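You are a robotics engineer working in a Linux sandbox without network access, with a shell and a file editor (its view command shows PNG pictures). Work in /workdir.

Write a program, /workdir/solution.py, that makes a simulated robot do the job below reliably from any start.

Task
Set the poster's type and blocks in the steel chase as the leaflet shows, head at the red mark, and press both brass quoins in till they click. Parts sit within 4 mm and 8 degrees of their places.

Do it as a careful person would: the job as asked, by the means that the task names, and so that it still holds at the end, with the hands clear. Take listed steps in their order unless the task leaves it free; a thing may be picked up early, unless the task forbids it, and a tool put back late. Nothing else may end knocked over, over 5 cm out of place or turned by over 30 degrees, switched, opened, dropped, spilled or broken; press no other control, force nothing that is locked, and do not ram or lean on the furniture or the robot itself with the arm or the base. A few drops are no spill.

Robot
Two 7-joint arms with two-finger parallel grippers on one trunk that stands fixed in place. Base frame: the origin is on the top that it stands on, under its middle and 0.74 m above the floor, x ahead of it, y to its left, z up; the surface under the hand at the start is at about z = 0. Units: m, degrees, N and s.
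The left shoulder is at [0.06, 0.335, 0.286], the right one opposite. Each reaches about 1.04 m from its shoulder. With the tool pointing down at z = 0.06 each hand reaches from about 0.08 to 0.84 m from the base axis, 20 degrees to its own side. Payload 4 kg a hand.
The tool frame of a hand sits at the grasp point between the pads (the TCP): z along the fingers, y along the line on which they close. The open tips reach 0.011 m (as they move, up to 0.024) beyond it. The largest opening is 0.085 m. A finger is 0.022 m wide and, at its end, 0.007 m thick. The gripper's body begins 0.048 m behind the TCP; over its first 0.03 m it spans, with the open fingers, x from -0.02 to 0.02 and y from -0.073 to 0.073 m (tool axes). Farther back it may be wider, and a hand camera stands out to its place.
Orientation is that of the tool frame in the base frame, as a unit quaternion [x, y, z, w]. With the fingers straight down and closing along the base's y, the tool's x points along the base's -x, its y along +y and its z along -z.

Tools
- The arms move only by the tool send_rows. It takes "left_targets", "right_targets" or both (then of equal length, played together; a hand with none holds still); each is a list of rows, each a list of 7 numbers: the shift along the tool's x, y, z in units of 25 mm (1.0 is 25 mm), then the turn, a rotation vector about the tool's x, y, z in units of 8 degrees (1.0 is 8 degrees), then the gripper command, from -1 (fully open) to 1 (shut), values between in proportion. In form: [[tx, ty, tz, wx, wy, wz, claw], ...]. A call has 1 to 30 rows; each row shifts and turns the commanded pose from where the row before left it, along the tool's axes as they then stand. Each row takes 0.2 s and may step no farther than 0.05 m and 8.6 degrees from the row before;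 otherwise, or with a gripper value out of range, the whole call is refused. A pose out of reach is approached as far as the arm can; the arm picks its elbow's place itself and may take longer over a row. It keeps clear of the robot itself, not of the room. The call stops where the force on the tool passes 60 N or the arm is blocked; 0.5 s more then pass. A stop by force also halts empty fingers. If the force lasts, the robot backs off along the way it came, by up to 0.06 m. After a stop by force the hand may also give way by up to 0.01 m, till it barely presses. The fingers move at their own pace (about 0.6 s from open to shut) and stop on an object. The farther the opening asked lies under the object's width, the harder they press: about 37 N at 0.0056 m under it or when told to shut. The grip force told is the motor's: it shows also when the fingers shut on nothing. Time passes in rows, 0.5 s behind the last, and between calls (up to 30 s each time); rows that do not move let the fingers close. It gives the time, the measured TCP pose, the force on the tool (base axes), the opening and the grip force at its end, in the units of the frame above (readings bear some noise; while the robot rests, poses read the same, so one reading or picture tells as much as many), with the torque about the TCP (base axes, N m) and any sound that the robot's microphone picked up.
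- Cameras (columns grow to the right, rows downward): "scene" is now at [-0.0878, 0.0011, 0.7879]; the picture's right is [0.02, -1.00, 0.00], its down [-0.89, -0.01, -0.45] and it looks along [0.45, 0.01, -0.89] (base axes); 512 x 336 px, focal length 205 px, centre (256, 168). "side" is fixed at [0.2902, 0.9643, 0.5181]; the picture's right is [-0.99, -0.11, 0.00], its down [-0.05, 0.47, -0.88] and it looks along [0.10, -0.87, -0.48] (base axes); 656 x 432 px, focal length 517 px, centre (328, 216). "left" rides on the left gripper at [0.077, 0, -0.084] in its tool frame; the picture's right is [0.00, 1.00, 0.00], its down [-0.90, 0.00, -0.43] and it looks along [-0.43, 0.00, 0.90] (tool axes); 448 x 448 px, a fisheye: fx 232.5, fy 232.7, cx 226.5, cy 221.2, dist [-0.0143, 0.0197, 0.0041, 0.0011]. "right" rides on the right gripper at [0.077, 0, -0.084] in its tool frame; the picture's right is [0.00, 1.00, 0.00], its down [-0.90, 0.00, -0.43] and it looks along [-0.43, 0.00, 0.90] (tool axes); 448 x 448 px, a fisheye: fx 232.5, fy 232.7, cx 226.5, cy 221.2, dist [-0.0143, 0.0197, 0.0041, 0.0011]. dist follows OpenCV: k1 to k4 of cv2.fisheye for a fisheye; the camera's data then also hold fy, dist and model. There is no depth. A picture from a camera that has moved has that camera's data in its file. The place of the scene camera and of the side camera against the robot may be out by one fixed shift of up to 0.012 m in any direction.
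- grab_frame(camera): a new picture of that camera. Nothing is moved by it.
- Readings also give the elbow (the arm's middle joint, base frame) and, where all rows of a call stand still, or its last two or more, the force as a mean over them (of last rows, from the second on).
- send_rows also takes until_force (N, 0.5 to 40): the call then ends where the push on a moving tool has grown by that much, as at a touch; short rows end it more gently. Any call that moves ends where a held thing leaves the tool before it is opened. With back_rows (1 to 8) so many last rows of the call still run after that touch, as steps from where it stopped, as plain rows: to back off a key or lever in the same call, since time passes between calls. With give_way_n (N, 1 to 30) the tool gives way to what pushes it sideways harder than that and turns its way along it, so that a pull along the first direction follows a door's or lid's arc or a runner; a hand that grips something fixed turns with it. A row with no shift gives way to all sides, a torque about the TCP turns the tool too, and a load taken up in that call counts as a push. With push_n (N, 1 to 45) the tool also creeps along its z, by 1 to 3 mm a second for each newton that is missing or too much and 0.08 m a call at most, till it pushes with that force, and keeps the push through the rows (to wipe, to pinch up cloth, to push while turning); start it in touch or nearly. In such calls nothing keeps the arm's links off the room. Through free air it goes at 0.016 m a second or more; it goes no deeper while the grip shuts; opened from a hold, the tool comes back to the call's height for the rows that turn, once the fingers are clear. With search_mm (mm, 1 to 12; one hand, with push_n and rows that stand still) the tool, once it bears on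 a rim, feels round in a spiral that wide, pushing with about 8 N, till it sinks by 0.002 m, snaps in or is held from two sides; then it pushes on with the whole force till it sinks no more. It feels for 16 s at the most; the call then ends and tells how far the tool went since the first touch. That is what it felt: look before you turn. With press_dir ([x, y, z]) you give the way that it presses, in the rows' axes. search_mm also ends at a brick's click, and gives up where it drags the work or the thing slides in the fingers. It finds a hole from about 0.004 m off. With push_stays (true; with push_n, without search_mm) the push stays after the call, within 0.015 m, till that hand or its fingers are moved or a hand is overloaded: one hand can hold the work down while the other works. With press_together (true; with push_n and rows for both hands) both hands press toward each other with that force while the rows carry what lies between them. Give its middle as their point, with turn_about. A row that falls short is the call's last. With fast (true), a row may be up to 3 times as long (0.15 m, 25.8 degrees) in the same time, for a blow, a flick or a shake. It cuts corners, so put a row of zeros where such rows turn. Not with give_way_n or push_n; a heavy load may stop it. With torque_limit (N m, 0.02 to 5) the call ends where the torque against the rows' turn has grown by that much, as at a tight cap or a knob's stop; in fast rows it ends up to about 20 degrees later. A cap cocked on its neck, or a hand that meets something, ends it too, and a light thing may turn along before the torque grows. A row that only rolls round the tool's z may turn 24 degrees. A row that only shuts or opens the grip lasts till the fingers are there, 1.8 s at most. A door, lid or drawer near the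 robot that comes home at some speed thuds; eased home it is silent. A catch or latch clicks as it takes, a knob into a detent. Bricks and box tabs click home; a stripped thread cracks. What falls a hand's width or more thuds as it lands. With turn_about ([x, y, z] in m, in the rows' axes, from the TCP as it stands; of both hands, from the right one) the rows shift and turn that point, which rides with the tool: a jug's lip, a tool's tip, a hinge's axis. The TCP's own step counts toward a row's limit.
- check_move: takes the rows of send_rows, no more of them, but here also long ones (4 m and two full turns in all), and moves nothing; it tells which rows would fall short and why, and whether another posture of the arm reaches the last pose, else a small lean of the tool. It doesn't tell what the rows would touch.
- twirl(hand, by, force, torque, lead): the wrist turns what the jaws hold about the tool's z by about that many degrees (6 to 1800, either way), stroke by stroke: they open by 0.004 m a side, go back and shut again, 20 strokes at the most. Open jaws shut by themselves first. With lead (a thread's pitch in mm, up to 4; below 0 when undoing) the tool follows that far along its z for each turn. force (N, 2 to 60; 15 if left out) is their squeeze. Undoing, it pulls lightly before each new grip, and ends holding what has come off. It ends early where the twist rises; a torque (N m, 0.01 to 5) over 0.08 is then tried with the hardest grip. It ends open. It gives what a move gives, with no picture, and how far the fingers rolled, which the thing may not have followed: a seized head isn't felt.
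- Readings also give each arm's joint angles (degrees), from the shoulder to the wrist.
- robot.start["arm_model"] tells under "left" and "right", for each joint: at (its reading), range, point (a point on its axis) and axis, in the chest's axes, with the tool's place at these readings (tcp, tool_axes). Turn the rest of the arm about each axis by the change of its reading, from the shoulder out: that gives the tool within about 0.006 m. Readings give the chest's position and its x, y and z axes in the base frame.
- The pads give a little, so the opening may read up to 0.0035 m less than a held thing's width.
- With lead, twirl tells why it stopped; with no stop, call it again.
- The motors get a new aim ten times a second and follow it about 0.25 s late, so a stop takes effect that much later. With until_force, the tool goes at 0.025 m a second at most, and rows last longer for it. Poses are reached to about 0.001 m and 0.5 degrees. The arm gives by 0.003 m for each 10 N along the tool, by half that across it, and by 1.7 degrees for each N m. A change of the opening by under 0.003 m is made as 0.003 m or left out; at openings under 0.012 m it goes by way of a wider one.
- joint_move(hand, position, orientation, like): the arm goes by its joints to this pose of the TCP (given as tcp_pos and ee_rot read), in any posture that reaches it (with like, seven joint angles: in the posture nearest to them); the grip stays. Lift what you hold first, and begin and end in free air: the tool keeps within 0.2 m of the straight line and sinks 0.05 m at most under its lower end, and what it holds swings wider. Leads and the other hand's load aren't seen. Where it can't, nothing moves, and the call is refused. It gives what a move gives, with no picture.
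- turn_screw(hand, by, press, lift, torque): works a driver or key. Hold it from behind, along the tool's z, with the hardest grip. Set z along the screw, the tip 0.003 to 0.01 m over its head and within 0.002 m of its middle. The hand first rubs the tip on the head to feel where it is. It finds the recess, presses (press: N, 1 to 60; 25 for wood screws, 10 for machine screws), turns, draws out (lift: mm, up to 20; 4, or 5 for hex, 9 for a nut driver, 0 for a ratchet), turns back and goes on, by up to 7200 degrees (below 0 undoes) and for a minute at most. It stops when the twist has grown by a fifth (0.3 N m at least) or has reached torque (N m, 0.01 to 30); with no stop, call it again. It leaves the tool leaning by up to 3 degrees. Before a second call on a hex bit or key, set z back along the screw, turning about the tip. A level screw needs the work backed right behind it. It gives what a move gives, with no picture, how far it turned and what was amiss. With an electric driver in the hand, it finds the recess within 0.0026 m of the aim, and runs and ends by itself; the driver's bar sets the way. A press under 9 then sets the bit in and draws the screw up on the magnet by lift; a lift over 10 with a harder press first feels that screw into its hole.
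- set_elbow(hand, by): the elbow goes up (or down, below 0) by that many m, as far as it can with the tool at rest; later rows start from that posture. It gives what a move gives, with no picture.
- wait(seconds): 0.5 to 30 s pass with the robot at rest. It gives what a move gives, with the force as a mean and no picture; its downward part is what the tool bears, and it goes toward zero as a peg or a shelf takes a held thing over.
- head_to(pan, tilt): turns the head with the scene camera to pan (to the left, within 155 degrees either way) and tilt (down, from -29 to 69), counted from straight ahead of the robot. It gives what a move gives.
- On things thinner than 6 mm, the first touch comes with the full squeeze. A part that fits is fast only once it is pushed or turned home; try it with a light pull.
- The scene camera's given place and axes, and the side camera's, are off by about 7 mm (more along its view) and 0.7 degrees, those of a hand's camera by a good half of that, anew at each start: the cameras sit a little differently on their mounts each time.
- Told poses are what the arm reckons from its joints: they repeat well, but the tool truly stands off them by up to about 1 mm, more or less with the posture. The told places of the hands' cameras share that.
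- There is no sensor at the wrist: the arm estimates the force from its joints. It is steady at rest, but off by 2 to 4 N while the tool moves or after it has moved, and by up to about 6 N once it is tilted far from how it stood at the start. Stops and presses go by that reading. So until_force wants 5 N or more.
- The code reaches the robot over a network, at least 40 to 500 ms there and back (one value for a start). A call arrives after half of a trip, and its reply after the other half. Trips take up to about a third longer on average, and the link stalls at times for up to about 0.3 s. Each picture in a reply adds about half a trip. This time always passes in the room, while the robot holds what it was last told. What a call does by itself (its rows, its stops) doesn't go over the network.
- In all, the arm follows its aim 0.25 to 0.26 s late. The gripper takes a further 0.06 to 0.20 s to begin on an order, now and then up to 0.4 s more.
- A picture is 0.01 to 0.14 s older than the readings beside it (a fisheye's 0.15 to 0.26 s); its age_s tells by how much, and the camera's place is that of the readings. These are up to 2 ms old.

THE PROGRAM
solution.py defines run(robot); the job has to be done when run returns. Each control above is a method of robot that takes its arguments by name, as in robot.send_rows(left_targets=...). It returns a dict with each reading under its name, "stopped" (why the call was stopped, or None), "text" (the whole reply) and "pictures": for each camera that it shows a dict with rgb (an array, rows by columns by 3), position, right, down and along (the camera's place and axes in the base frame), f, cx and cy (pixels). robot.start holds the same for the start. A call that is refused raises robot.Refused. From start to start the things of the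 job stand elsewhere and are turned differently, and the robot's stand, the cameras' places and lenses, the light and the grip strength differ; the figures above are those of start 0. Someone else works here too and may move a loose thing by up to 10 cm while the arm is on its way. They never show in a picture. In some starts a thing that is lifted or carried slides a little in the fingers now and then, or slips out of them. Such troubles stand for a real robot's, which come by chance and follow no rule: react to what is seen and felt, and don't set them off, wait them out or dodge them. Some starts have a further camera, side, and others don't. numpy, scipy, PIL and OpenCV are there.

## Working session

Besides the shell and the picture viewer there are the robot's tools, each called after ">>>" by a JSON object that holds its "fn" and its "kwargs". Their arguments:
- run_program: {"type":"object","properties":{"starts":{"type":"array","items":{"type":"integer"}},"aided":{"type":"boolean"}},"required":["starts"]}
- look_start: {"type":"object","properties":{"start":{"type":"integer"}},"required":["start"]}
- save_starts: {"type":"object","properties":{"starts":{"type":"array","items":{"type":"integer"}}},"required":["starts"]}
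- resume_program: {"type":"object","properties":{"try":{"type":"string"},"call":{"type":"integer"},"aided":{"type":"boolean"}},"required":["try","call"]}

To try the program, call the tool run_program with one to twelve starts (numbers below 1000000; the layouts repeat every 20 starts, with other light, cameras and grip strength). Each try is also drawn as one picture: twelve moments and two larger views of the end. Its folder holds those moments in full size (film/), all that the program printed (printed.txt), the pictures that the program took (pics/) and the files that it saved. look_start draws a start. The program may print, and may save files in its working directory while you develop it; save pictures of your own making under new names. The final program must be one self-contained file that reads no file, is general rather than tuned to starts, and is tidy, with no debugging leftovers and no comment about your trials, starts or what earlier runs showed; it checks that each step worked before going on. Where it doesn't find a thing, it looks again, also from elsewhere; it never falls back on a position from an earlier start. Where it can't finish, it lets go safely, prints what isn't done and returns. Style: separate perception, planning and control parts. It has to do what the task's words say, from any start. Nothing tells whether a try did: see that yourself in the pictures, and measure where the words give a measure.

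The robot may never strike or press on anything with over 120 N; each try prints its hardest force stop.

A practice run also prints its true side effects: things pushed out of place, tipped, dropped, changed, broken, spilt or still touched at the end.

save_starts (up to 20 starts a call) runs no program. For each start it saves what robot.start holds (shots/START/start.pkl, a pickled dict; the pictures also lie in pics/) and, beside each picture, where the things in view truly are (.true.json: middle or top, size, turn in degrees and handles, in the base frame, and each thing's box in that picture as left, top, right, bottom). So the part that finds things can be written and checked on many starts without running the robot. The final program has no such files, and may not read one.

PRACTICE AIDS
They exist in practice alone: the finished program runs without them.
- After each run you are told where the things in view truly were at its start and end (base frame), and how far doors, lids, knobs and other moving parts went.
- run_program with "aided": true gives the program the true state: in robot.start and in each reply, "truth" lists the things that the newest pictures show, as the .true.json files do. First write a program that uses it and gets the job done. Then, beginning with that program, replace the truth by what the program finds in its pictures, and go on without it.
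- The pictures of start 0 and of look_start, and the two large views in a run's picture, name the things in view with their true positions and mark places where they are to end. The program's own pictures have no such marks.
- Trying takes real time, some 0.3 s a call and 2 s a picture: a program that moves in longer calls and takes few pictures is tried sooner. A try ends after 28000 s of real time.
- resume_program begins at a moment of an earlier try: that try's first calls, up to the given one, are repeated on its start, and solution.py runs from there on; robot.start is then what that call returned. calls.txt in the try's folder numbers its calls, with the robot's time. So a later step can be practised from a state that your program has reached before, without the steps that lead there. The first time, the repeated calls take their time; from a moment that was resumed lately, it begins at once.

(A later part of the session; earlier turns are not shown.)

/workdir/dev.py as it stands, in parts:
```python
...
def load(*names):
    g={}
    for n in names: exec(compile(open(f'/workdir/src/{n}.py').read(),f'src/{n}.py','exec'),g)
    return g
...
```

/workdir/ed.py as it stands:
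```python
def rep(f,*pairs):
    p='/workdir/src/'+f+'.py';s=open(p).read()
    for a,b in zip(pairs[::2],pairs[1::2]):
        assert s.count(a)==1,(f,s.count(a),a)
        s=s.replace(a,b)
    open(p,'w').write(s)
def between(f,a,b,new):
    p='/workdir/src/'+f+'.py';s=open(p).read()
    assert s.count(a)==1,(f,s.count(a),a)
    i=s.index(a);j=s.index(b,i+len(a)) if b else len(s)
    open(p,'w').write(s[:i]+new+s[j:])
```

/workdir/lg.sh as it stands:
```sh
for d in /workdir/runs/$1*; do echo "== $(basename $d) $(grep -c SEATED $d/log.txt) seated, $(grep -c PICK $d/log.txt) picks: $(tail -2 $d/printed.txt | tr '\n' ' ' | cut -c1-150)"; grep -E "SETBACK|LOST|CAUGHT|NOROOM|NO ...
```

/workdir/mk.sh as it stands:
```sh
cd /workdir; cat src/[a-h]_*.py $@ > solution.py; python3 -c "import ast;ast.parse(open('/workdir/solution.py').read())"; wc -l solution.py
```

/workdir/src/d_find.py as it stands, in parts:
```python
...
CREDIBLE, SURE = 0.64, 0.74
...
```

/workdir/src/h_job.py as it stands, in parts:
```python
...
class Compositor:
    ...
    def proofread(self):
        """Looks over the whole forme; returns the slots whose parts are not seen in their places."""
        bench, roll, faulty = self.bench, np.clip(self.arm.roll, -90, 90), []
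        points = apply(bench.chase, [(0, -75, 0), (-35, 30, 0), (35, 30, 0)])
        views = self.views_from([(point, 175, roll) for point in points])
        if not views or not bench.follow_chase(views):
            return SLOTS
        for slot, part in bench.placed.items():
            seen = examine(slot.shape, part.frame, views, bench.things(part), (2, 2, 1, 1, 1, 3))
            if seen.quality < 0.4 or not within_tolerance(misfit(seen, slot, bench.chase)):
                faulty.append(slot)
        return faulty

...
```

```bash
cd /workdir && sh lg.sh 021 20 140; grep -h -A6 MISLED runs/021_start52/log.txt | cut -c1-110; grep -h "press" runs/021*/log.txt | cut -c1-100; grep -h PROOF runs/021*/log.txt
```

```text
== 021_start52 19 seated, 27 picks: The forme is set and both quoins have clicked. 
184   chase [270.2, -129.9, 10.2] -77.94 0.12 LOST
303   chase [293.9, -39.2, 10.4] -85.04 0.16 LOST
418   chase [324.9, -78.9, 10.4] -92.99 0.24 LOST
696   chase [278.6, 0.3, 10.3] -99.95 0.15 LOST
844   chase [306.3, -81.8, 10.5] -89.75 0.35 LOST
852   recheck v 104 star ornament ('LOST', [0.13, 0.38])
== 021_start68 19 seated, 24 picks: The forme is set and both quoins have clicked. 
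163   chase [320.2, 19.9, 10.3] -77.9 0.05 LOST
271 REROUTED # 161 55.4 [485.0, 339.0, 17.0]
320   chase [345.0, 109.9, 10.4] -84.95 0.19 LOST
451   chase [375.6, 71.9, 10.4] -92.83 0.24 LOST
700   chase [330.0, 150.3, 10.2] -99.92 0.12 LOST
869   chase [355.9, 67.9, 10.5] -89.84 0.39 LOST
878   recheck v 101 star ornament ('LOST', [0.16, 0.4])
943 REROUTED # 575 75.9 [254.0, -93.0, 14.0]
159 MISLED 1 (60, -50, 0, 0, 0, 12)
165   recheck v 23 letter N (0.85, [-0.4, -0.1, -0.2, 0.3, -0.1, 0.3])
165 PICK # 91 letter N left cost 19.0 at [415.0, 156.0, 16.0] lean 0.0 roll -38.0 goal [434.0, 161.0, 17.0]
169   creep [-0.9, -0.2, -0.5] F [1.0, 1.0, 3.0]
171   width 0.0 err [-0.7, -0.1, -0.6, 0.0, 0.1, -0.2]
172   inhand v 24 (0.92, [-0.2, -0.1, -1.3, 0.3, -0.0, -0.0])
176   creep [-0.5, 0.1, 0.2] F [0.0, 0.0, 1.0]
--
298 MISLED 3 (-30, -25, 0, 0, 0, 5)
303   chase [293.9, -39.2, 10.4] -85.04 0.16 LOST
306   chase [318.2, -70.5, 10.4] -90.04 0.98 
317   chase [318.8, -69.9, 10.4] -89.99 0.95 
317 find v 42 1 of 1 [('letter R', 0.85, [396.0, -99.0, 20.0], 1.0)]
317 SEATED # 194 letter R [0.3, -0.7, -0.0, -0.0, 0.0, -0.1] steps 5 cpu 42 MB 493
323   recheck v 43 letter P (0.88, [1.5, 0.3, -0.0, -0.1, 0.0, 0.1])
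--
383 MISLED 2 (9, 6, 0, 0, 0, -3)
389   recheck v 51 fish block (0.99, [-0.7, -1.0, 0.0, 0.4, 0.8, 0.5])
389 PICK # 245 fish block right cost 20.2 at [198.0, -426.0, 17.0] lean 30.0 roll -5.0 goal [223.0, 96.0, 18.0
393   creep [-0.8, -0.1, 0.2] F [0.0, -0.0, -0.0]
394   width 0.0 err [-0.7, 0.1, -0.1, -0.3, 0.1, 0.1]
399   inhand v 52 (0.95, [0.2, 0.3, -0.6, 1.7, 0.0, 0.0])
403   creep [0.1, 0.1, 0.1] F [-0.0, -0.0, -0.0]
--
687 MISLED 5 (-70, -40, 0, 0, 0, -10)
696   chase [278.6, 0.3, 10.3] -99.95 0.15 LOST
698   chase [318.5, -69.5, 10.5] -90.03 0.98 
698 find v 86 2 of 2 [('letter L', 0.9, [318.0, 80.0, 16.0], 1.0), ('letter A', 0.92, [395.0, 62.0, 16.0], 1.0
706   recheck v 87 letter L (0.94, [0.2, 0.2, 0.0, 0.0, 0.0, 0.3])
706 PICK # 454 letter L right cost 3.3 at [318.0, 80.0, 16.0] lean 0.0 roll 1.0 goal False
709   creep [0.2, 0.3, 0.1] F [2.0, 0.0, 2.0]
--
839 MISLED 4 (12, -14, 0, 0, 0, 0)
844   chase [306.3, -81.8, 10.5] -89.75 0.35 LOST
846   chase [320.6, -69.6, 10.5] -89.9 0.98 
852   chase [320.3, -69.8, 10.5] -89.86 0.94 
852   recheck v 104 star ornament ('LOST', [0.13, 0.38])
860   chase [320.4, -69.6, 10.4] -89.9 0.91 
860 find v 107 1 of 1 [('star ornament', 0.91, [277.0, -138.0, 19.0], 1.0)]
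965   press 1 [229.8, -25.5, 54.6] F [1.0, -0.0, 0.0] False
972   press 1 [230.1, -25.1, 54.5] F [2.0, -2.0, 1.0] False
978   press 1 [230.2, -26.2, 54.5] F [1.0, 3.0, 1.0] False
985   press 45 [230.2, -25.0, 50.1] F [1.0, -3.0, 1.0] True
1054   press 32 [230.2, -110.7, 50.6] F [1.0, -3.0, 2.0] True
979   press 1 [281.7, 121.7, 54.9] F [-2.0, 2.0, 0.0] False
987   press 1 [281.9, 122.0, 53.4] F [-0.0, 1.0, 0.0] False
994   press 1 [282.2, 119.5, 53.6] F [0.0, 1.0, 0.0] False
1001   press 45 [281.1, 122.6, 49.5] F [-3.0, -2.0, 1.0] True
1088   press 32 [280.8, 40.1, 50.0] F [-2.0, -2.0, 0.0] True
1064 PROOF 0 [('tter T', 0.97, [-0.2, -0.1, -1.0, -0.0, 0.0, -0.1]), ('tter N', 0.94, [-0.1, -0.0, -1.1, -0.3, -0.3, -0.3]), ('tter I', 0.94, [0.1, -0.1, -0.9, -0.8, -0.1, -0.7]), ('tter R', 0.89, [-0.0, -0.2, -0.2, -0.6, -0.7, -0.4]), ('tter P', 0.9, [-0.1, -0.2, -0.2, -0.5, -0.2, -0.1]), (' stick', 0.98, [0.6, -0.2, -0.8, 0.7, -0.2, 0.1]), (' block', 0.97, [-0.3, -0.1, -1.7, 0.1, 1.0, -0.1]), (' stick', 0.97, [0.5, -0.6, 0.4, 0.9, 0.1, -0.3]), (' block', 0.91, [0.0, 0.1, -1.1, 1.3, -0.5, 0.0]), (' stick', 0.99, [0.5, 0.0, -0.9, 0.3, -0.2, 0.1]), ('nament', 0.88, [-0.0, -0.1, -0.7, 0.4, -0.3, -0.8]), ('tter E', 0.89, [0.3, -0.1, -0.1, -0.3, -0.0, -0.3]), ('tter L', 0.92, [0.5, -0.2, -0.3, -0.3, -0.8, -0.4]), ('tter A', 0.91, [0.6, 0.0, -0.5, 0.2, -0.4, -0.1]), ('tter S', 0.92, [0.6, -0.1, -0.2, -0.2, 0.5, -0.7]), ('nament', 0.9, [1.8, 0.0, -0.3, 0.2, 0.7, 0.1]), (' stick', 0.99, [1.5, -0.0, -0.6, -0.1, 0.1, -0.2]), ('quoin', 0.78, [0.3, 0.2, 1.1, 2.2, -0.7, 0.5]), ('quoin', 0.84, [-0.4, 0.1, 0.9, 2.3, 1.2, -1.1])]
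1098 PROOF 0 [('tter T', 0.92, [0.1, 0.4, 0.0, -0.2, 0.1, 0.1]), ('tter N', 0.92, [-0.0, 0.1, 0.7, -0.1, 0.1, -0.3]), ('tter I', 0.89, [0.1, -0.0, 0.5, -0.5, -0.2, -1.0]), ('tter R', 0.87, [-0.3, 0.0, 0.6, 0.2, 0.0, 0.2]), ('tter P', 0.89, [-0.1, 0.1, 0.5, 0.1, -0.1, -0.0]), (' stick', 0.99, [0.3, 1.2, -0.9, 0.0, -0.3, -0.9]), (' block', 0.97, [-0.0, 0.2, -0.3, 0.6, 0.4, -0.2]), (' stick', 0.97, [-0.0, -0.5, -0.3, 0.1, -0.3, -0.1]), (' block', 0.82, [0.3, -0.4, -2.5, -2.1, 2.6, -0.2]), (' stick', 0.97, [0.6, 0.0, -0.7, 0.9, 0.2, -0.1]), ('nament', 0.88, [0.1, 0.1, 0.3, 0.6, 0.3, -0.5]), ('tter E', 0.86, [0.1, -0.4, 0.4, -0.1, 0.4, -0.2]), ('tter L', 0.9, [0.5, -0.2, 0.4, 0.0, -0.6, -0.2]), ('tter A', 0.89, [0.4, -0.2, 0.2, 0.4, 0.1, -0.2]), ('tter S', 0.89, [0.6, -0.1, 0.1, 0.3, 0.5, -0.4]), ('nament', 0.88, [2.4, -0.1, 0.0, 0.4, 0.4, 0.2]), (' stick', 0.94, [1.4, -0.4, -0.7, 0.4, 0.0, 0.1]), ('quoin', 0.83, [0.3, 0.2, 1.9, 2.3, -0.5, 0.5]), ('quoin', 0.88, [-0.2, 0.1, 1.6, 2.2, 0.2, 0.3])]
```

```bash
cd /workdir && python3 - <<'EOF'
from ed import *
rep('h_job','seen.quality < 0.4 or','seen.quality < CREDIBLE or')
EOF
sh mk.sh src/z_dev.py; cp -r src bak/src_022; du -sh runs; df -h /workdir | tail -1
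```

```text
2127 solution.py
3.6G	runs
/dev/vda        252G  5.1G   77G   7% /
```

>>> {"fn": "run_program", "kwargs": {"starts": [80,81,82,83,84,85,86,87]}}

```text
start 80: the program did not end by itself; ended at 912 s after 663 calls; force stops 0; side effects: none; picture: runs/022_start80/film.png
truly, at the start (base frame, m): steel chase middle [0.37, 0.08, 0.014], turned -90.0 degrees; wood letter p middle [0.37, 0.305, 0.018], turned -84.0 degrees; wood letter r middle [0.132, 0.257, 0.012], turned -167.0 degrees; wood letter i middle [0.315, 0.372, 0.018], turned -41.0 degrees; wood letter n middle [0.465, 0.305, 0.018], turned -97.0 degrees; wood letter t middle [0.491, 0.504, 0.018], turned 44.0 degrees; long spacing stick middle [0.48, -0.13, 0.013], turned -89.0 degrees; fern picture block middle [0.216, -0.088, 0.017], turned -164.0 degrees; short spacing stick middle [0.318, -0.326, 0.013], turned -160.0 degrees; fish picture block middle [0.235, -0.192, 0.018], turned 113.0 degrees; long spacing stick middle [0.422, -0.13, 0.013], turned -92.0 degrees; star ornament middle [0.43, 0.365, 0.018], turned -36.0 degrees; wood letter s middle [0.241, 0.234, 0.018], turned -164.0 degrees; wood letter a middle [0.443, 0.224, 0.018], turned 111.0 degrees; wood letter l middle [0.37, 0.23, 0.018], turned -93.0 degrees; wood letter e middle [0.37, 0.38, 0.018], turned -99.0 degrees
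truly, at the end (base frame, m): steel chase middle [0.37, 0.081, 0.014], turned -90.0 degrees; wood letter p middle [0.448, 0.018, 0.022], turned -90.0 degrees; wood letter r middle [0.448, 0.052, 0.022], turned -90.0 degrees; wood letter i middle [0.449, 0.079, 0.022], turned -90.0 degrees; wood letter n middle [0.449, 0.108, 0.022], turned -90.0 degrees; wood letter t middle [0.449, 0.144, 0.022], turned -90.0 degrees; long spacing stick middle [0.299, 0.08, 0.017], turned -90.0 degrees; fern picture block middle [0.387, 0.037, 0.022], turned -90.0 degrees; short spacing stick middle [0.388, 0.081, 0.017], turned -90.0 degrees; fish picture block middle [0.388, 0.125, 0.022], turned -90.0 degrees; long spacing stick middle [0.422, 0.081, 0.017], turned -90.0 degrees; star ornament middle [0.327, 0.15, 0.022], turned -90.0 degrees; wood letter s middle [0.326, 0.038, 0.022], turned -90.0 degrees; wood letter a middle [0.326, 0.07, 0.022], turned -90.0 degrees; wood letter l middle [0.326, 0.101, 0.022], turned -90.0 degrees; wood letter e middle [0.326, 0.126, 0.022], turned -90.0 degrees

start 81: the program ran to its end; ended at 998 s after 673 calls; force stops 0; side effects: none; picture: runs/022_start81/film.png
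truly, at the start (base frame, m): steel chase middle [0.371, 0.028, 0.014], turned -90.0 degrees; wood letter p middle [0.371, 0.253, 0.018], turned -84.0 degrees; wood letter r middle [0.316, 0.232, 0.018], turned 10.0 degrees; wood letter i middle [0.216, 0.351, 0.017], turned -77.0 degrees; wood letter n middle [0.505, 0.242, 0.018], turned -19.0 degrees; wood letter t middle [0.496, 0.464, 0.018], turned 101.0 degrees; long spacing stick middle [0.481, -0.182, 0.013], turned -89.0 degrees; fern picture block middle [0.281, -0.142, 0.018], turned -87.0 degrees; short spacing stick middle [0.263, -0.376, 0.013], turned -168.0 degrees; fish picture block middle [0.294, -0.279, 0.018], turned -112.0 degrees; long spacing stick middle [0.423, -0.182, 0.013], turned -92.0 degrees; star ornament middle [0.382, 0.339, 0.018], turned -142.0 degrees; wood letter s middle [0.286, 0.16, 0.018], turned -69.0 degrees; wood letter a middle [0.505, 0.172, 0.018], turned -22.0 degrees; wood letter l middle [0.424, 0.185, 0.018], turned -101.0 degrees; wood letter e middle [0.411, 0.422, 0.018], turned 27.0 degrees
truly, at the end (base frame, m): steel chase middle [0.372, 0.03, 0.014], turned -90.0 degrees; wood letter p middle [0.45, -0.033, 0.022], turned -90.0 degrees; wood letter r middle [0.45, 0.001, 0.022], turned -90.0 degrees; wood letter i middle [0.45, 0.028, 0.022], turned -90.0 degrees; wood letter n middle [0.45, 0.057, 0.022], turned 90.0 degrees; wood letter t middle [0.451, 0.093, 0.022], turned -90.0 degrees; long spacing stick middle [0.423, 0.03, 0.017], turned -90.0 degrees; fern picture block middle [0.389, -0.015, 0.022], turned -90.0 degrees; short spacing stick middle [0.389, 0.03, 0.017], turned 90.0 degrees; fish picture block middle [0.39, 0.074, 0.022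], turned -90.0 degrees; long spacing stick middle [0.301, 0.029, 0.017], turned -90.0 degrees; star ornament middle [0.328, -0.038, 0.022], turned 90.0 degrees; wood letter s middle [0.328, -0.013, 0.022], turned -90.0 degrees; wood letter a middle [0.328, 0.019, 0.022], turned -90.0 degrees; wood letter l middle [0.328, 0.05, 0.022], turned -90.0 degrees; wood letter e middle [0.329, 0.076, 0.022], turned -90.0 degrees
The forme is set and both quoins have clicked.

start 82: the program ran to its end; ended at 1281 s after 740 calls; force stops 0; side effects: none; picture: runs/022_start82/film.png
truly, at the start (base frame, m): steel chase middle [0.37, -0.02, 0.014], turned -90.0 degrees; wood letter p middle [0.37, 0.205, 0.018], turned -84.0 degrees; wood letter r middle [0.312, 0.222, 0.018], turned -94.0 degrees; wood letter i middle [0.12, 0.118, 0.012], turned 55.0 degrees; wood letter n middle [0.496, 0.197, 0.018], turned -45.0 degrees; wood letter t middle [0.508, 0.324, 0.018], turned -96.0 degrees; long spacing stick middle [0.48, -0.23, 0.013], turned -89.0 degrees; fern picture block middle [0.28, -0.19, 0.018], turned -87.0 degrees; short spacing stick middle [0.25, -0.423, 0.013], turned -131.0 degrees; fish picture block middle [0.229, -0.325, 0.018], turned 135.0 degrees; long spacing stick middle [0.422, -0.23, 0.013], turned -92.0 degrees; star ornament middle [0.568, 0.373, 0.012], turned 168.0 degrees; wood letter s middle [0.257, 0.165, 0.018], turned -129.0 degrees; wood letter a middle [0.424, 0.114, 0.018], turned 89.0 degrees; wood letter l middle [0.37, 0.13, 0.018], turned -93.0 degrees; wood letter e middle [0.39, 0.296, 0.018], turned -59.0 degrees
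truly, at the end (base frame, m): steel chase middle [0.37, -0.019, 0.014], turned -90.0 degrees; wood letter p middle [0.448, -0.082, 0.022], turned -90.0 degrees; wood letter r middle [0.449, -0.048, 0.022], turned -90.0 degrees; wood letter i middle [0.449, -0.021, 0.022], turned 90.0 degrees; wood letter n middle [0.449, 0.008, 0.022], turned -90.0 degrees; wood letter t middle [0.449, 0.044, 0.022], turned -90.0 degrees; long spacing stick middle [0.422, -0.019, 0.017], turned -90.0 degrees; fern picture block middle [0.387, -0.062, 0.022], turned -90.0 degrees; short spacing stick middle [0.388, -0.018, 0.017], turned -90.0 degrees; fish picture block middle [0.388, 0.025, 0.022], turned -90.0 degrees; long spacing stick middle [0.299, -0.019, 0.017], turned -90.0 degrees; star ornament middle [0.326, 0.051, 0.022], turned 90.0 degrees; wood letter s middle [0.326, -0.062, 0.022], turned -90.0 degrees; wood letter a middle [0.327, -0.029, 0.022], turned -90.0 degrees; wood letter l middle [0.326, 0.001, 0.022], turned -90.0 degrees; wood letter e middle [0.327, 0.027, 0.022], turned -90.0 degrees
The forme is set and both quoins have clicked.

start 83: the program ran to its end; ended at 1225 s after 700 calls; force stops 0; side effects: none; picture: runs/022_start83/film.png
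truly, at the start (base frame, m): steel chase middle [0.37, 0.08, 0.014], turned -90.0 degrees; wood letter p middle [0.37, 0.305, 0.018], turned -84.0 degrees; wood letter r middle [0.207, 0.332, 0.016], turned 101.0 degrees; wood letter i middle [0.301, 0.417, 0.018], turned -13.0 degrees; wood letter n middle [0.462, 0.292, 0.018], turned 120.0 degrees; wood letter t middle [0.458, 0.491, 0.018], turned 5.0 degrees; long spacing stick middle [0.48, -0.13, 0.013], turned -89.0 degrees; fern picture block middle [0.28, -0.09, 0.018], turned -87.0 degrees; short spacing stick middle [0.225, -0.299, 0.013], turned 42.0 degrees; fish picture block middle [0.293, -0.179, 0.018], turned 173.0 degrees; long spacing stick middle [0.422, -0.13, 0.013], turned -92.0 degrees; star ornament middle [0.534, 0.463, 0.015], turned 135.0 degrees; wood letter s middle [0.29, 0.25, 0.018], turned 170.0 degrees; wood letter a middle [0.478, 0.224, 0.018], turned 145.0 degrees; wood letter l middle [0.409, 0.208, 0.018], turned 3.0 degrees; wood letter e middle [0.408, 0.426, 0.018], turned 66.0 degrees
truly, at the end (base frame, m): steel chase middle [0.371, 0.081, 0.014], turned -90.0 degrees; wood letter p middle [0.449, 0.018, 0.022], turned -90.0 degrees; wood letter r middle [0.449, 0.052, 0.022], turned -90.0 degrees; wood letter i middle [0.449, 0.079, 0.022], turned -90.0 degrees; wood letter n middle [0.449, 0.108, 0.022], turned 90.0 degrees; wood letter t middle [0.449, 0.144, 0.022], turned -90.0 degrees; long spacing stick middle [0.422, 0.081, 0.017], turned -90.0 degrees; fern picture block middle [0.388, 0.038, 0.022], turned -90.0 degrees; short spacing stick middle [0.388, 0.082, 0.017], turned -90.0 degrees; fish picture block middle [0.388, 0.125, 0.022], turned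 -90.0 degrees; long spacing stick middle [0.3, 0.08, 0.017], turned -90.0 degrees; star ornament middle [0.327, 0.15, 0.022], turned 90.0 degrees; wood letter s middle [0.327, 0.038, 0.022], turned -90.0 degrees; wood letter a middle [0.327, 0.07, 0.022], turned -90.0 degrees; wood letter l middle [0.327, 0.101, 0.022], turned -90.0 degrees; wood letter e middle [0.327, 0.126, 0.022], turned -90.0 degrees
The forme is set and both quoins have clicked.

start 84: the program ran to its end; ended at 940 s after 653 calls; force stops 0; side effects: none; picture: runs/022_start84/film.png
truly, at the start (base frame, m): steel chase middle [0.32, 0.03, 0.014], turned -90.0 degrees; wood letter p middle [0.363, 0.225, 0.018], turned -179.0 degrees; wood letter r middle [0.202, 0.297, 0.018], turned 3.0 degrees; wood letter i middle [0.203, 0.353, 0.018], turned -52.0 degrees; wood letter n middle [0.415, 0.255, 0.018], turned -97.0 degrees; wood letter t middle [0.525, 0.44, 0.012], turned 42.0 degrees; long spacing stick middle [0.43, -0.18, 0.013], turned -89.0 degrees; fern picture block middle [0.184, -0.147, 0.018], turned 13.0 degrees; short spacing stick middle [0.462, -0.293, 0.013], turned 179.0 degrees; fish picture block middle [0.202, -0.276, 0.018], turned 131.0 degrees; long spacing stick middle [0.375, -0.164, 0.013], turned 104.0 degrees; star ornament middle [0.434, 0.476, 0.017], turned 24.0 degrees; wood letter s middle [0.225, 0.18, 0.018], turned -83.0 degrees; wood letter a middle [0.453, 0.196, 0.018], turned 102.0 degrees; wood letter l middle [0.31, 0.202, 0.018], turned 22.0 degrees; wood letter e middle [0.336, 0.364, 0.018], turned 84.0 degrees
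truly, at the end (base frame, m): steel chase middle [0.32, 0.031, 0.014], turned -90.0 degrees; wood letter p middle [0.398, -0.032, 0.022], turned -90.0 degrees; wood letter r middle [0.398, 0.002, 0.022], turned -90.0 degrees; wood letter i middle [0.399, 0.029, 0.022], turned -90.0 degrees; wood letter n middle [0.399, 0.058, 0.022], turned -90.0 degrees; wood letter t middle [0.399, 0.094, 0.022], turned -90.0 degrees; long spacing stick middle [0.372, 0.031, 0.017], turned -90.0 degrees; fern picture block middle [0.337, -0.013, 0.022], turned -90.0 degrees; short spacing stick middle [0.338, 0.032, 0.017], turned -90.0 degrees; fish picture block middle [0.338, 0.075, 0.022], turned -90.0 degrees; long spacing stick middle [0.249, 0.03, 0.017], turned 90.0 degrees; star ornament middle [0.277, 0.101, 0.022], turned -90.0 degrees; wood letter s middle [0.276, -0.012, 0.022], turned -90.0 degrees; wood letter a middle [0.277, 0.02, 0.022], turned -90.0 degrees; wood letter l middle [0.277, 0.051, 0.022], turned -90.0 degrees; wood letter e middle [0.277, 0.077, 0.022], turned -90.0 degrees
The forme is set and both quoins have clicked.

start 85: the program ran to its end; ended at 950 s after 690 calls; force stops 0; side effects: none; picture: runs/022_start85/film.png
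truly, at the start (base frame, m): steel chase middle [0.37, -0.02, 0.014], turned -90.0 degrees; wood letter p middle [0.37, 0.205, 0.018], turned -84.0 degrees; wood letter r middle [0.209, 0.268, 0.016], turned 167.0 degrees; wood letter i middle [0.329, 0.288, 0.018], turned -66.0 degrees; wood letter n middle [0.465, 0.205, 0.018], turned -97.0 degrees; wood letter t middle [0.564, 0.47, 0.012], turned -26.0 degrees; long spacing stick middle [0.48, -0.23, 0.013], turned -89.0 degrees; fern picture block middle [0.248, -0.19, 0.018], turned 65.0 degrees; short spacing stick middle [0.398, -0.354, 0.013], turned 167.0 degrees; fish picture block middle [0.248, -0.309, 0.018], turned -111.0 degrees; long spacing stick middle [0.422, -0.23, 0.013], turned -92.0 degrees; star ornament middle [0.551, 0.377, 0.011], turned -4.0 degrees; wood letter s middle [0.3, 0.157, 0.018], turned 96.0 degrees; wood letter a middle [0.449, 0.13, 0.018], turned 115.0 degrees; wood letter l middle [0.386, 0.129, 0.018], turned 164.0 degrees; wood letter e middle [0.394, 0.302, 0.018], turned -63.0 degrees
truly, at the end (base frame, m): steel chase middle [0.37, -0.02, 0.014], turned -90.0 degrees; wood letter p middle [0.449, -0.082, 0.022], turned -90.0 degrees; wood letter r middle [0.449, -0.048, 0.022], turned -90.0 degrees; wood letter i middle [0.449, -0.021, 0.022], turned -90.0 degrees; wood letter n middle [0.449, 0.008, 0.022], turned -90.0 degrees; wood letter t middle [0.449, 0.044, 0.022], turned -90.0 degrees; long spacing stick middle [0.422, -0.019, 0.017], turned -90.0 degrees; fern picture block middle [0.388, -0.063, 0.022], turned -90.0 degrees; short spacing stick middle [0.388, -0.019, 0.017], turned -90.0 degrees; fish picture block middle [0.388, 0.025, 0.022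], turned -90.0 degrees; long spacing stick middle [0.354, -0.02, 0.017], turned -90.0 degrees; star ornament middle [0.327, -0.087, 0.022], turned 90.0 degrees; wood letter s middle [0.326, -0.063, 0.022], turned 90.0 degrees; wood letter a middle [0.326, -0.03, 0.022], turned -90.0 degrees; wood letter l middle [0.327, 0.001, 0.022], turned -90.0 degrees; wood letter e middle [0.327, 0.026, 0.022], turned -90.0 degrees
The forme is set and both quoins have clicked.

start 86: the program ran to its end; ended at 975 s after 598 calls; force stops 0; side effects: none; picture: runs/022_start86/film.png
truly, at the start (base frame, m): steel chase middle [0.37, -0.02, 0.014], turned -90.0 degrees; wood letter p middle [0.382, 0.193, 0.018], turned 11.0 degrees; wood letter r middle [0.248, 0.193, 0.018], turned 171.0 degrees; wood letter i middle [0.183, 0.353, 0.012], turned -11.0 degrees; wood letter n middle [0.465, 0.205, 0.018], turned -97.0 degrees; wood letter t middle [0.482, 0.425, 0.017], turned -145.0 degrees; long spacing stick middle [0.48, -0.23, 0.013], turned -89.0 degrees; fern picture block middle [0.243, -0.187, 0.018], turned -14.0 degrees; short spacing stick middle [0.532, -0.287, 0.011], turned -52.0 degrees; fish picture block middle [0.236, -0.286, 0.018], turned 55.0 degrees; long spacing stick middle [0.422, -0.23, 0.013], turned -92.0 degrees; star ornament middle [0.401, 0.406, 0.018], turned 61.0 degrees; wood letter s middle [0.307, 0.136, 0.018], turned -106.0 degrees; wood letter a middle [0.465, 0.13, 0.018], turned -86.0 degrees; wood letter l middle [0.37, 0.13, 0.018], turned -93.0 degrees; wood letter e middle [0.384, 0.296, 0.018], turned 125.0 degrees
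truly, at the end (base frame, m): steel chase middle [0.37, -0.019, 0.014], turned -90.0 degrees; wood letter p middle [0.449, -0.082, 0.022], turned -90.0 degrees; wood letter r middle [0.449, -0.048, 0.022], turned -90.0 degrees; wood letter i middle [0.449, -0.021, 0.022], turned -90.0 degrees; wood letter n middle [0.449, 0.008, 0.022], turned -90.0 degrees; wood letter t middle [0.449, 0.044, 0.022], turned -90.0 degrees; long spacing stick middle [0.422, -0.019, 0.017], turned -90.0 degrees; fern picture block middle [0.388, -0.062, 0.022], turned -90.0 degrees; short spacing stick middle [0.388, -0.019, 0.017], turned -90.0 degrees; fish picture block middle [0.388, 0.024, 0.022], turned -90.0 degrees; long spacing stick middle [0.3, -0.02, 0.017], turned -90.0 degrees; star ornament middle [0.327, 0.051, 0.022], turned -90.0 degrees; wood letter s middle [0.327, -0.062, 0.022], turned -90.0 degrees; wood letter a middle [0.327, -0.03, 0.022], turned -90.0 degrees; wood letter l middle [0.327, 0.001, 0.022], turned -90.0 degrees; wood letter e middle [0.327, 0.027, 0.022], turned -90.0 degrees
The forme is set and both quoins have clicked.

start 87: the program ran to its end; ended at 1149 s after 711 calls; force stops 0; side effects: none; picture: runs/022_start87/film.png
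truly, at the start (base frame, m): steel chase middle [0.385, -0.137, 0.014], turned -87.0 degrees; wood letter p middle [0.381, 0.089, 0.018], turned -40.0 degrees; wood letter r middle [0.291, 0.133, 0.018], turned 3.0 degrees; wood letter i middle [0.239, 0.203, 0.018], turned -121.0 degrees; wood letter n middle [0.465, 0.105, 0.018], turned -97.0 degrees; wood letter t middle [0.514, 0.325, 0.017], turned -58.0 degrees; long spacing stick middle [0.48, -0.33, 0.013], turned -89.0 degrees; fern picture block middle [0.289, -0.323, 0.018], turned 178.0 degrees; short spacing stick middle [0.343, -0.551, 0.013], turned -146.0 degrees; fish picture block middle [0.28, -0.405, 0.018], turned -87.0 degrees; long spacing stick middle [0.422, -0.33, 0.013], turned -92.0 degrees; star ornament middle [0.568, 0.203, 0.012], turned 33.0 degrees; wood letter s middle [0.228, 0.023, 0.018], turned 9.0 degrees; wood letter a middle [0.449, 0.039, 0.018], turned -113.0 degrees; wood letter l middle [0.37, 0.03, 0.018], turned -93.0 degrees; wood letter e middle [0.37, 0.18, 0.018], turned -99.0 degrees
truly, at the end (base frame, m): steel chase middle [0.385, -0.136, 0.014], turned -87.0 degrees; wood letter p middle [0.467, -0.195, 0.022], turned -87.0 degrees; wood letter r middle [0.465, -0.161, 0.022], turned -87.0 degrees; wood letter i middle [0.464, -0.134, 0.022], turned -87.0 degrees; wood letter n middle [0.462, -0.105, 0.022], turned -87.0 degrees; wood letter t middle [0.46, -0.069, 0.022], turned -87.0 degrees; long spacing stick middle [0.437, -0.134, 0.017], turned -87.0 degrees; fern picture block middle [0.405, -0.179, 0.022], turned -87.0 degrees; short spacing stick middle [0.403, -0.135, 0.017], turned -87.0 degrees; fish picture block middle [0.4, -0.091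, 0.022], turned -87.0 degrees; long spacing stick middle [0.369, -0.137, 0.017], turned -87.0 degrees; star ornament middle [0.345, -0.207, 0.022], turned -87.0 degrees; wood letter s middle [0.344, -0.182, 0.022], turned 93.0 degrees; wood letter a middle [0.342, -0.149, 0.022], turned -87.0 degrees; wood letter l middle [0.34, -0.119, 0.022], turned -87.0 degrees; wood letter e middle [0.339, -0.093, 0.022], turned -87.0 degrees
The forme is set and both quoins have clicked.
```

```bash
cd /workdir; ls -la runs/022_start80; cat runs/022_start80/printed.txt; tail -25 runs/022_start80/log.txt | cut -c1-180; tail -5 runs/022_start80/calls.txt; sh lg.sh 022 14 150
```

```text
total 1660
drwxr-xr-x  4 agent agent    4096 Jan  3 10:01 .
drwxr-xr-x 68 agent agent    4096 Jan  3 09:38 ..
-rw-r--r--  1 agent agent   14694 Jan  1  1970 calls.txt
drwxr-xr-x  2 agent agent    4096 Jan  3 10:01 film
-rw-r--r--  1 agent agent 1525018 Jan  1  1970 film.png
-rw-r--r--  1 agent agent   15558 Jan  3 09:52 log.txt
drwxr-xr-x  2 agent agent   12288 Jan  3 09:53 pics
-rw-r--r--  1 agent agent       0 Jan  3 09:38 printed.txt
-rw-r--r--  1 agent agent  110775 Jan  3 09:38 solution.py
754   width -0.1 err [0.7, 0.1, -0.2, -0.1, 0.1, -0.2]
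757   inhand v 95 (0.95, [-0.2, -1.0, 1.0, 0.2, 0.1, -0.1])
761   creep [-0.1, 0.1, -0.2] F [0.0, 0.0, 2.0]
769   recheck v 96 quoin (0.82, [0.4, -0.2, 0.0, 0.1, 0.1, 0.0])
769 PICK # 548 quoin right cost 35.3 at [485.0, -269.0, 15.0] lean 45.0 roll 81.0 goal [427.0, -95.0, 14.0]
775   creep [-0.5, 0.9, 0.8] F [0.0, -1.0, 2.0]
776   width -0.1 err [-0.7, -0.1, 0.3, -0.1, -0.2, -0.1]
781   inhand v 97 (0.97, [0.4, -0.6, -1.6, 2.3, 0.0, 0.0])
784   creep [0.5, -0.6, 0.1] F [1.0, -1.0, 1.0]
790   recheck v 98 quoin (0.87, [-1.0, 1.1, -0.1, 0.1, -0.2, 0.3])
790 PICK # 563 quoin right cost 5.2 at [426.0, -94.0, 13.0] lean 0.0 roll -3.0 goal False
793   creep [0.0, 0.1, 0.5] F [-0.0, -1.0, 2.0]
794   width 0.0 err [0.3, -0.3, 0.5, 0.1, 0.3, -0.1]
798   inhand v 99 (0.86, [0.5, -0.1, -2.0, 0.0, 1.1, -0.0])
798   chase [369.9, 80.2, 10.2] -90.03 0.96 
801   creep [-0.1, 0.3, -0.5] F [-0.0, -0.0, 2.0]
803   creep [-0.1, 0.2, -0.0] F [-0.0, -1.0, 1.0]
804   # 573 send_rows  HEARD snap
806   press 32 [281.4, 122.8, 51.4] F [-1.0, -3.0, 0.0] True
809 SEATED # 576 quoin [0.5, -0.7, 0.0, -0.0, 0.0, -0.1] steps 3 cpu 64 MB 504
809 EVERYWHERE # 576 ['quoin']
854 find v 113 0 of 1 []
854 find v 113 0 of 1 []
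854 find v 113 0 of 1 []
854 EVERYWHERE # 620 ['quoin']
659 905.2 s check_move
660 909.6 s send_rows
661 909.7 s grab_frame
662 909.9 s check_move
663 912.1 s send_rows
== 022_start80 18 seated, 23 picks: 
234 REROUTED # 157 52.5 [426.0, 454.0, 17.0]
809 EVERYWHERE # 576 ['quoin']
854 EVERYWHERE # 620 ['quoin']
== 022_start81 19 seated, 24 picks: The forme is set and both quoins have clicked. 
207 REROUTED # 128 49.9 [490.0, 379.0, 17.0]
415   recheck v 50 short stick ('LOST', [0.54, 0.4])
824 REROUTED # 557 63.4 [486.0, -174.0, 14.0]
889 CAUGHT # 600 quoin [0.0, 0.6]
942 REROUTED # 636 54.0 [486.0, -145.0, 14.0]
== 022_start82 19 seated, 30 picks: The forme is set and both quoins have clicked. 
548 SETBACK # 309 stopped in row 9 (left hand): the held thing left the tool; the commanded pose is now the 
790   recheck v 81 letter A ('LOST', [0.04, 0.04])
970 NOROOM long stick
992 NOROOM long stick
1073 REROUTED # 633 127.9 [400.0, -194.0, 15.0]
== 022_start83 19 seated, 28 picks: The forme is set and both quoins have clicked. 
269 REROUTED # 154 inf [486.0, 307.0, 22.0]
284   recheck v 36 letter R ('LOST', [0.48, 0.56])
409 CAUGHT # 237 long stick [23.2, 0.6]
996 SETBACK # 582 the fingers met something
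1029 SETBACK # 599 the arm fell short
1058 SETBACK # 615 the arm fell short
1075 DRAG # 626 quoin
== 022_start84 19 seated, 26 picks: The forme is set and both quoins have clicked. 
90   check left hand would fall short: row 3, 4, 5 (row 3: the arm would meet the robot's body; short by 0.019 m and 0.0 degrees; another pos
90   check left hand would fall short: row 3, 4, 5 (row 3: the arm would meet the robot's body; short by 0.019 m and 0.0 degrees; another pos
90   check left hand would fall short: row 3, 4, 5 (row 3: the arm would meet the robot's body; short by 0.019 m and 0.0 degrees; another pos
194 REROUTED # 124 43.2 [442.0, 381.0, 17.0]
399 NOROOM short stick
560 SETBACK # 384 stopped in row 6 (left hand): the held thing left the tool; the commanded pose is now the 
== 022_start85 19 seated, 26 picks: The forme is set and both quoins have clicked. 
616   recheck v 77 letter S ('LOST', [0.03, 0.03])
701 DRAG # 506 star ornament
738 REROUTED # 531 inf [397.0, 149.0, 19.0]
752   recheck v 97 star ornament ('LOST', [0.57, 0.59])
== 022_start86 19 seated, 23 picks: The forme is set and both quoins have clicked. 
== 022_start87 19 seated, 26 picks: The forme is set and both quoins have clicked. 
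239   push 1 from [0.3, -1.3, 0.2, -0.1, 0.1, -0.1]
289   push 1 from [0.1, -1.8, 0.1, 0.2, 0.4, -0.0]
510   push 1 from [-2.9, -0.9, -0.2, 0.1, 0.9, 0.1]
889   push 1 from [1.2, -1.8, -0.8, 0.1, -0.2, -0.2]
968   recheck v 105 quoin ('LOST', [0.0, 0.29])
1051 REROUTED # 658 127.3 [486.0, -438.0, 15.0]
```

View /workdir/runs/022_start80/film.png

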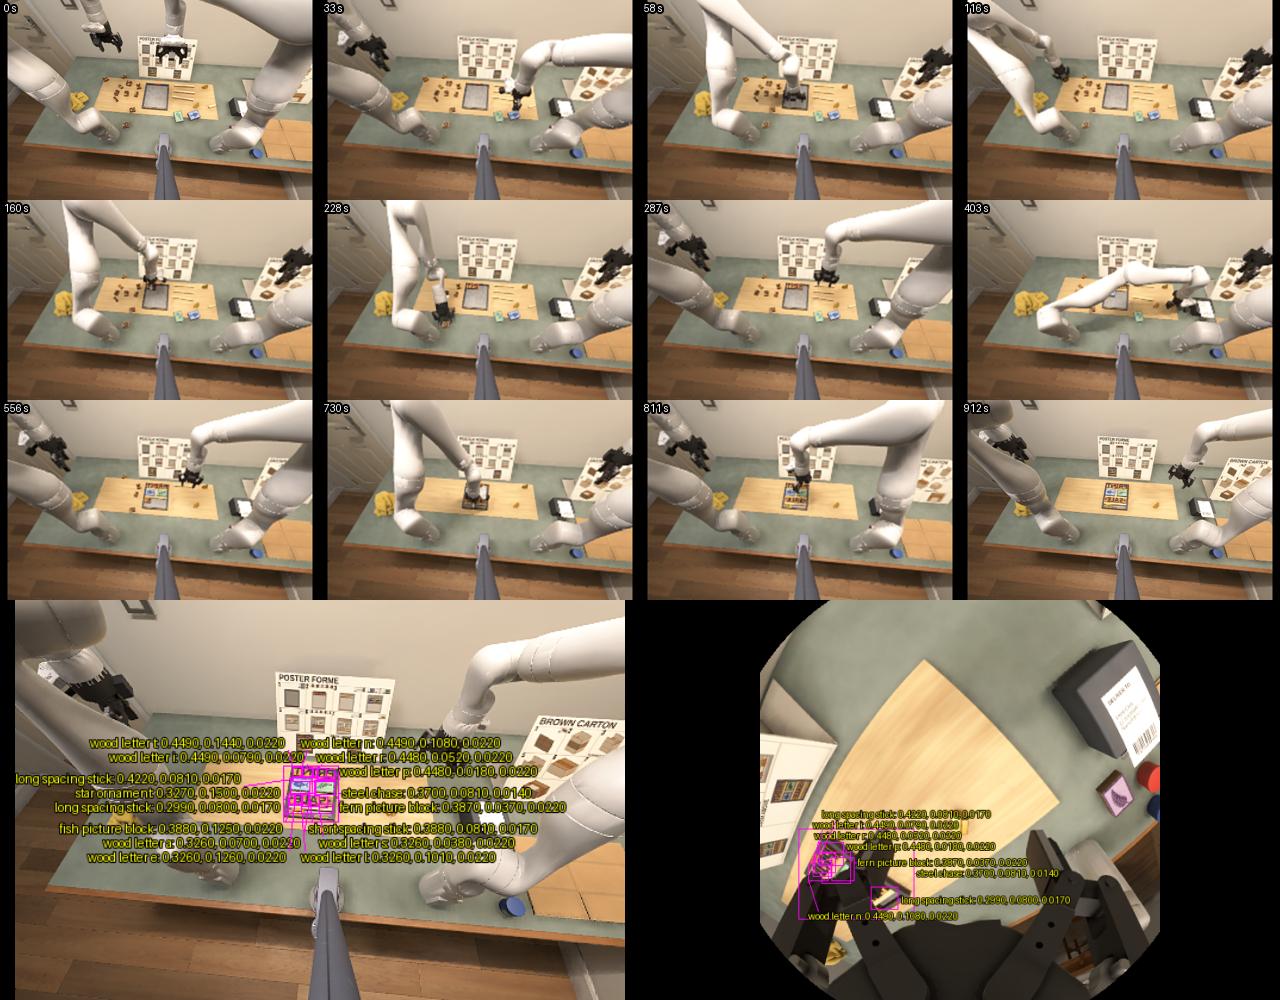

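```bash
cd /workdir && ls runs/022_start80/pics | grep png | awk -F_ '$1<62 || $1>575' | tr '\n' ' '; cat runs/022_start80/pics/020_right.json; cat dev.py; cat t2.py | head -40
```

```text
000_left.png 000_right.png 000_scene.png 000_side.png 001_scene.png 011_right.png 014_right.png 018_right.png 022_right.png 025_right.png 029_right.png 032_right.png 036_right.png 039_right.png 045_left.png 049_left.png 054_left.png 058_left.png 061_left.png 577_left.png 583_right.png 589_right.png 597_right.png 605_right.png 612_right.png 618_right.png 629_right.png 632_right.png 635_right.png 638_right.png 641_right.png 644_right.png 647_right.png 652_left.png 655_left.png 658_left.png 661_left.png 664_left.png 667_left.png 670_left.png 674_left.png 677_left.png 680_left.png 683_left.png 686_left.png 689_left.png 692_left.png 697_right.png 700_right.png 703_right.png 706_right.png 709_right.png 712_right.png import pickle,glob,time,sys
def load(*names):
    g={}
    for n in names: exec(compile(open(f'/workdir/src/{n}.py').read(),f'src/{n}.py','exec'),g)
    return g
def scene(g,s):
    c=pickle.load(open('/workdir/cal.pkl','rb'))[s]
    d=pickle.load(open('/workdir/'+c['file'],'rb'))
    cams={n:g['Camera']() for n in c['cams']}
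    for n,(e,w) in c['cams'].items(): cams[n].error,cams[n].wood=e,w
    return [g['View'](p,cams[n],l,t,o) for p,n,l,t,o,_ in d],c['chase'],c['truth']
STARTS=[20,21,23,24,25,26,27,30,35,36,38,39]
def truth_parts(g,truth):
    import numpy as np
    out=[]
    for t in truth:
        n=t['name']
        sh=g[n[-1].upper()] if 'letter' in n else {'long':g['LONG_STICK'],'short':g['SHORT_STICK'],'fern':g['FERN'],'fish':g['FISH'],'star':g['STAR'],'brass':g['QUOIN']}.get(n.split()[0])
        if sh is None: continue
        out.append((sh,g['shift'](*1000*np.array(t['centre']))@g['turn'](t['yaw']*g['Z'])@g['shift'](0,0,-sh.relief/2),t['tilt']))
    return out
from dev import *
g=load('a_head','b_things','c_view','d_find');globals().update(g)
QP=pickle.load(open('quoins.pkl','rb'))
verbose='-v' in sys.argv
idf=g['identify'];log=[]
def spy(*a):
    r=idf(*a);log.append((a[1][:2,3],sorted([(round(float(x.quality),2),x.shape.name.split()[-1 if 'letter' in x.shape.name else 0],round(float(x.frame[2,2]),1)) for x in r])[::-1][:3]));return r
g['identify']=spy
for s in [int(a) for a in sys.argv[1:] if a.isdigit()] or STARTS:
    V,ch,tr=scene(g,s);parts=truth_parts(g,tr);log.clear()
    t=time.time();F=find_parts(sum(LEAFLET,[]),V[1:],CHASE.solid.at(ch));t=time.time()-t
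    errs=[];bad=[]
    for sh,f,tl in parts:
        c=[x for x in F if x.shape is sh]
        if not c: bad.append(('miss',sh.name));continue
        x=min(c,key=lambda x:np.linalg.norm((x.frame-f)[:3,3]))
        d=np.linalg.norm((x.frame-f)[:3,3]);m=180 if sh.reversible else 360
        a=abs((heading(x.frame[:3,0])-heading(f[:3,0])+m/2)%m-m/2);dt=abs(np.degrees(np.arccos(min(1,x.frame[2,2])))-tl)
        if tl>60: a=0;d-=1.5
        errs.append((d,a,dt))
        if d>3.5 or a>3 or dt>6: bad.append((sh.name,round(float(d),1),round(a),round(dt),tl,round(float(x.quality),2)))
    for p in QP[s]:
        if min([np.linalg.norm((x.frame[:3,3]-p)[:2]) for x in F if x.shape is QUOIN]+[99])>12: bad.append(('quoin',p))
    print(s,len(F),'t',round(t,1),'n',len(log),'minq',[(round(float(x.quality),2),x.shape.name) for x in sorted(F,key=lambda x:x.quality)[:2]],np.round(np.median(errs,0),1),bad,flush=True)
    if verbose:
        for l in log: print('   ',*l)cat: runs/022_start80/pics/020_right.json: No such file or directory
```

```bash
cd /workdir && cat runs/022_start80/pics/022_right.json; cat > t18.py <<'EOF'
from t9 import *
import json
np.set_printoptions(precision=2,suppress=True,linewidth=150)
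def frompics(run,names,cam):
    V=[]
    for n in names:
        d=json.load(open(f'runs/{run}/pics/{n}.json'));d['rgb']=cv2.imread(f'runs/{run}/pics/{n}.png')[...,::-1].copy()
        V.append(d)
    return V
if __name__=='__main__':
    P=frompics('022_start80',['022_right','025_right','029_right','032_right','632_right','635_right'],None)
    ims=[p['rgb'][:340] for p in P]
    cv2.imwrite('v/a.png',np.vstack([np.hstack(ims[:3]),np.hstack(ims[3:])])[...,::-1])
EOF
python3 t18.py
```

```text
{"position": [0.24, -0.0716, 0.2851], "right": [1.0, -0.0041, 0.0016], "down": [-0.0044, -0.9027, 0.4301], "along": [-0.0003, -0.4301, -0.9028], "f": 232.5, "cx": 226.5, "cy": 221.2, "fy": 232.7, "dist": [-0.0143, 0.0197, 0.0041, 0.0011], "model": "fisheye", "age_s": 0.222}
```

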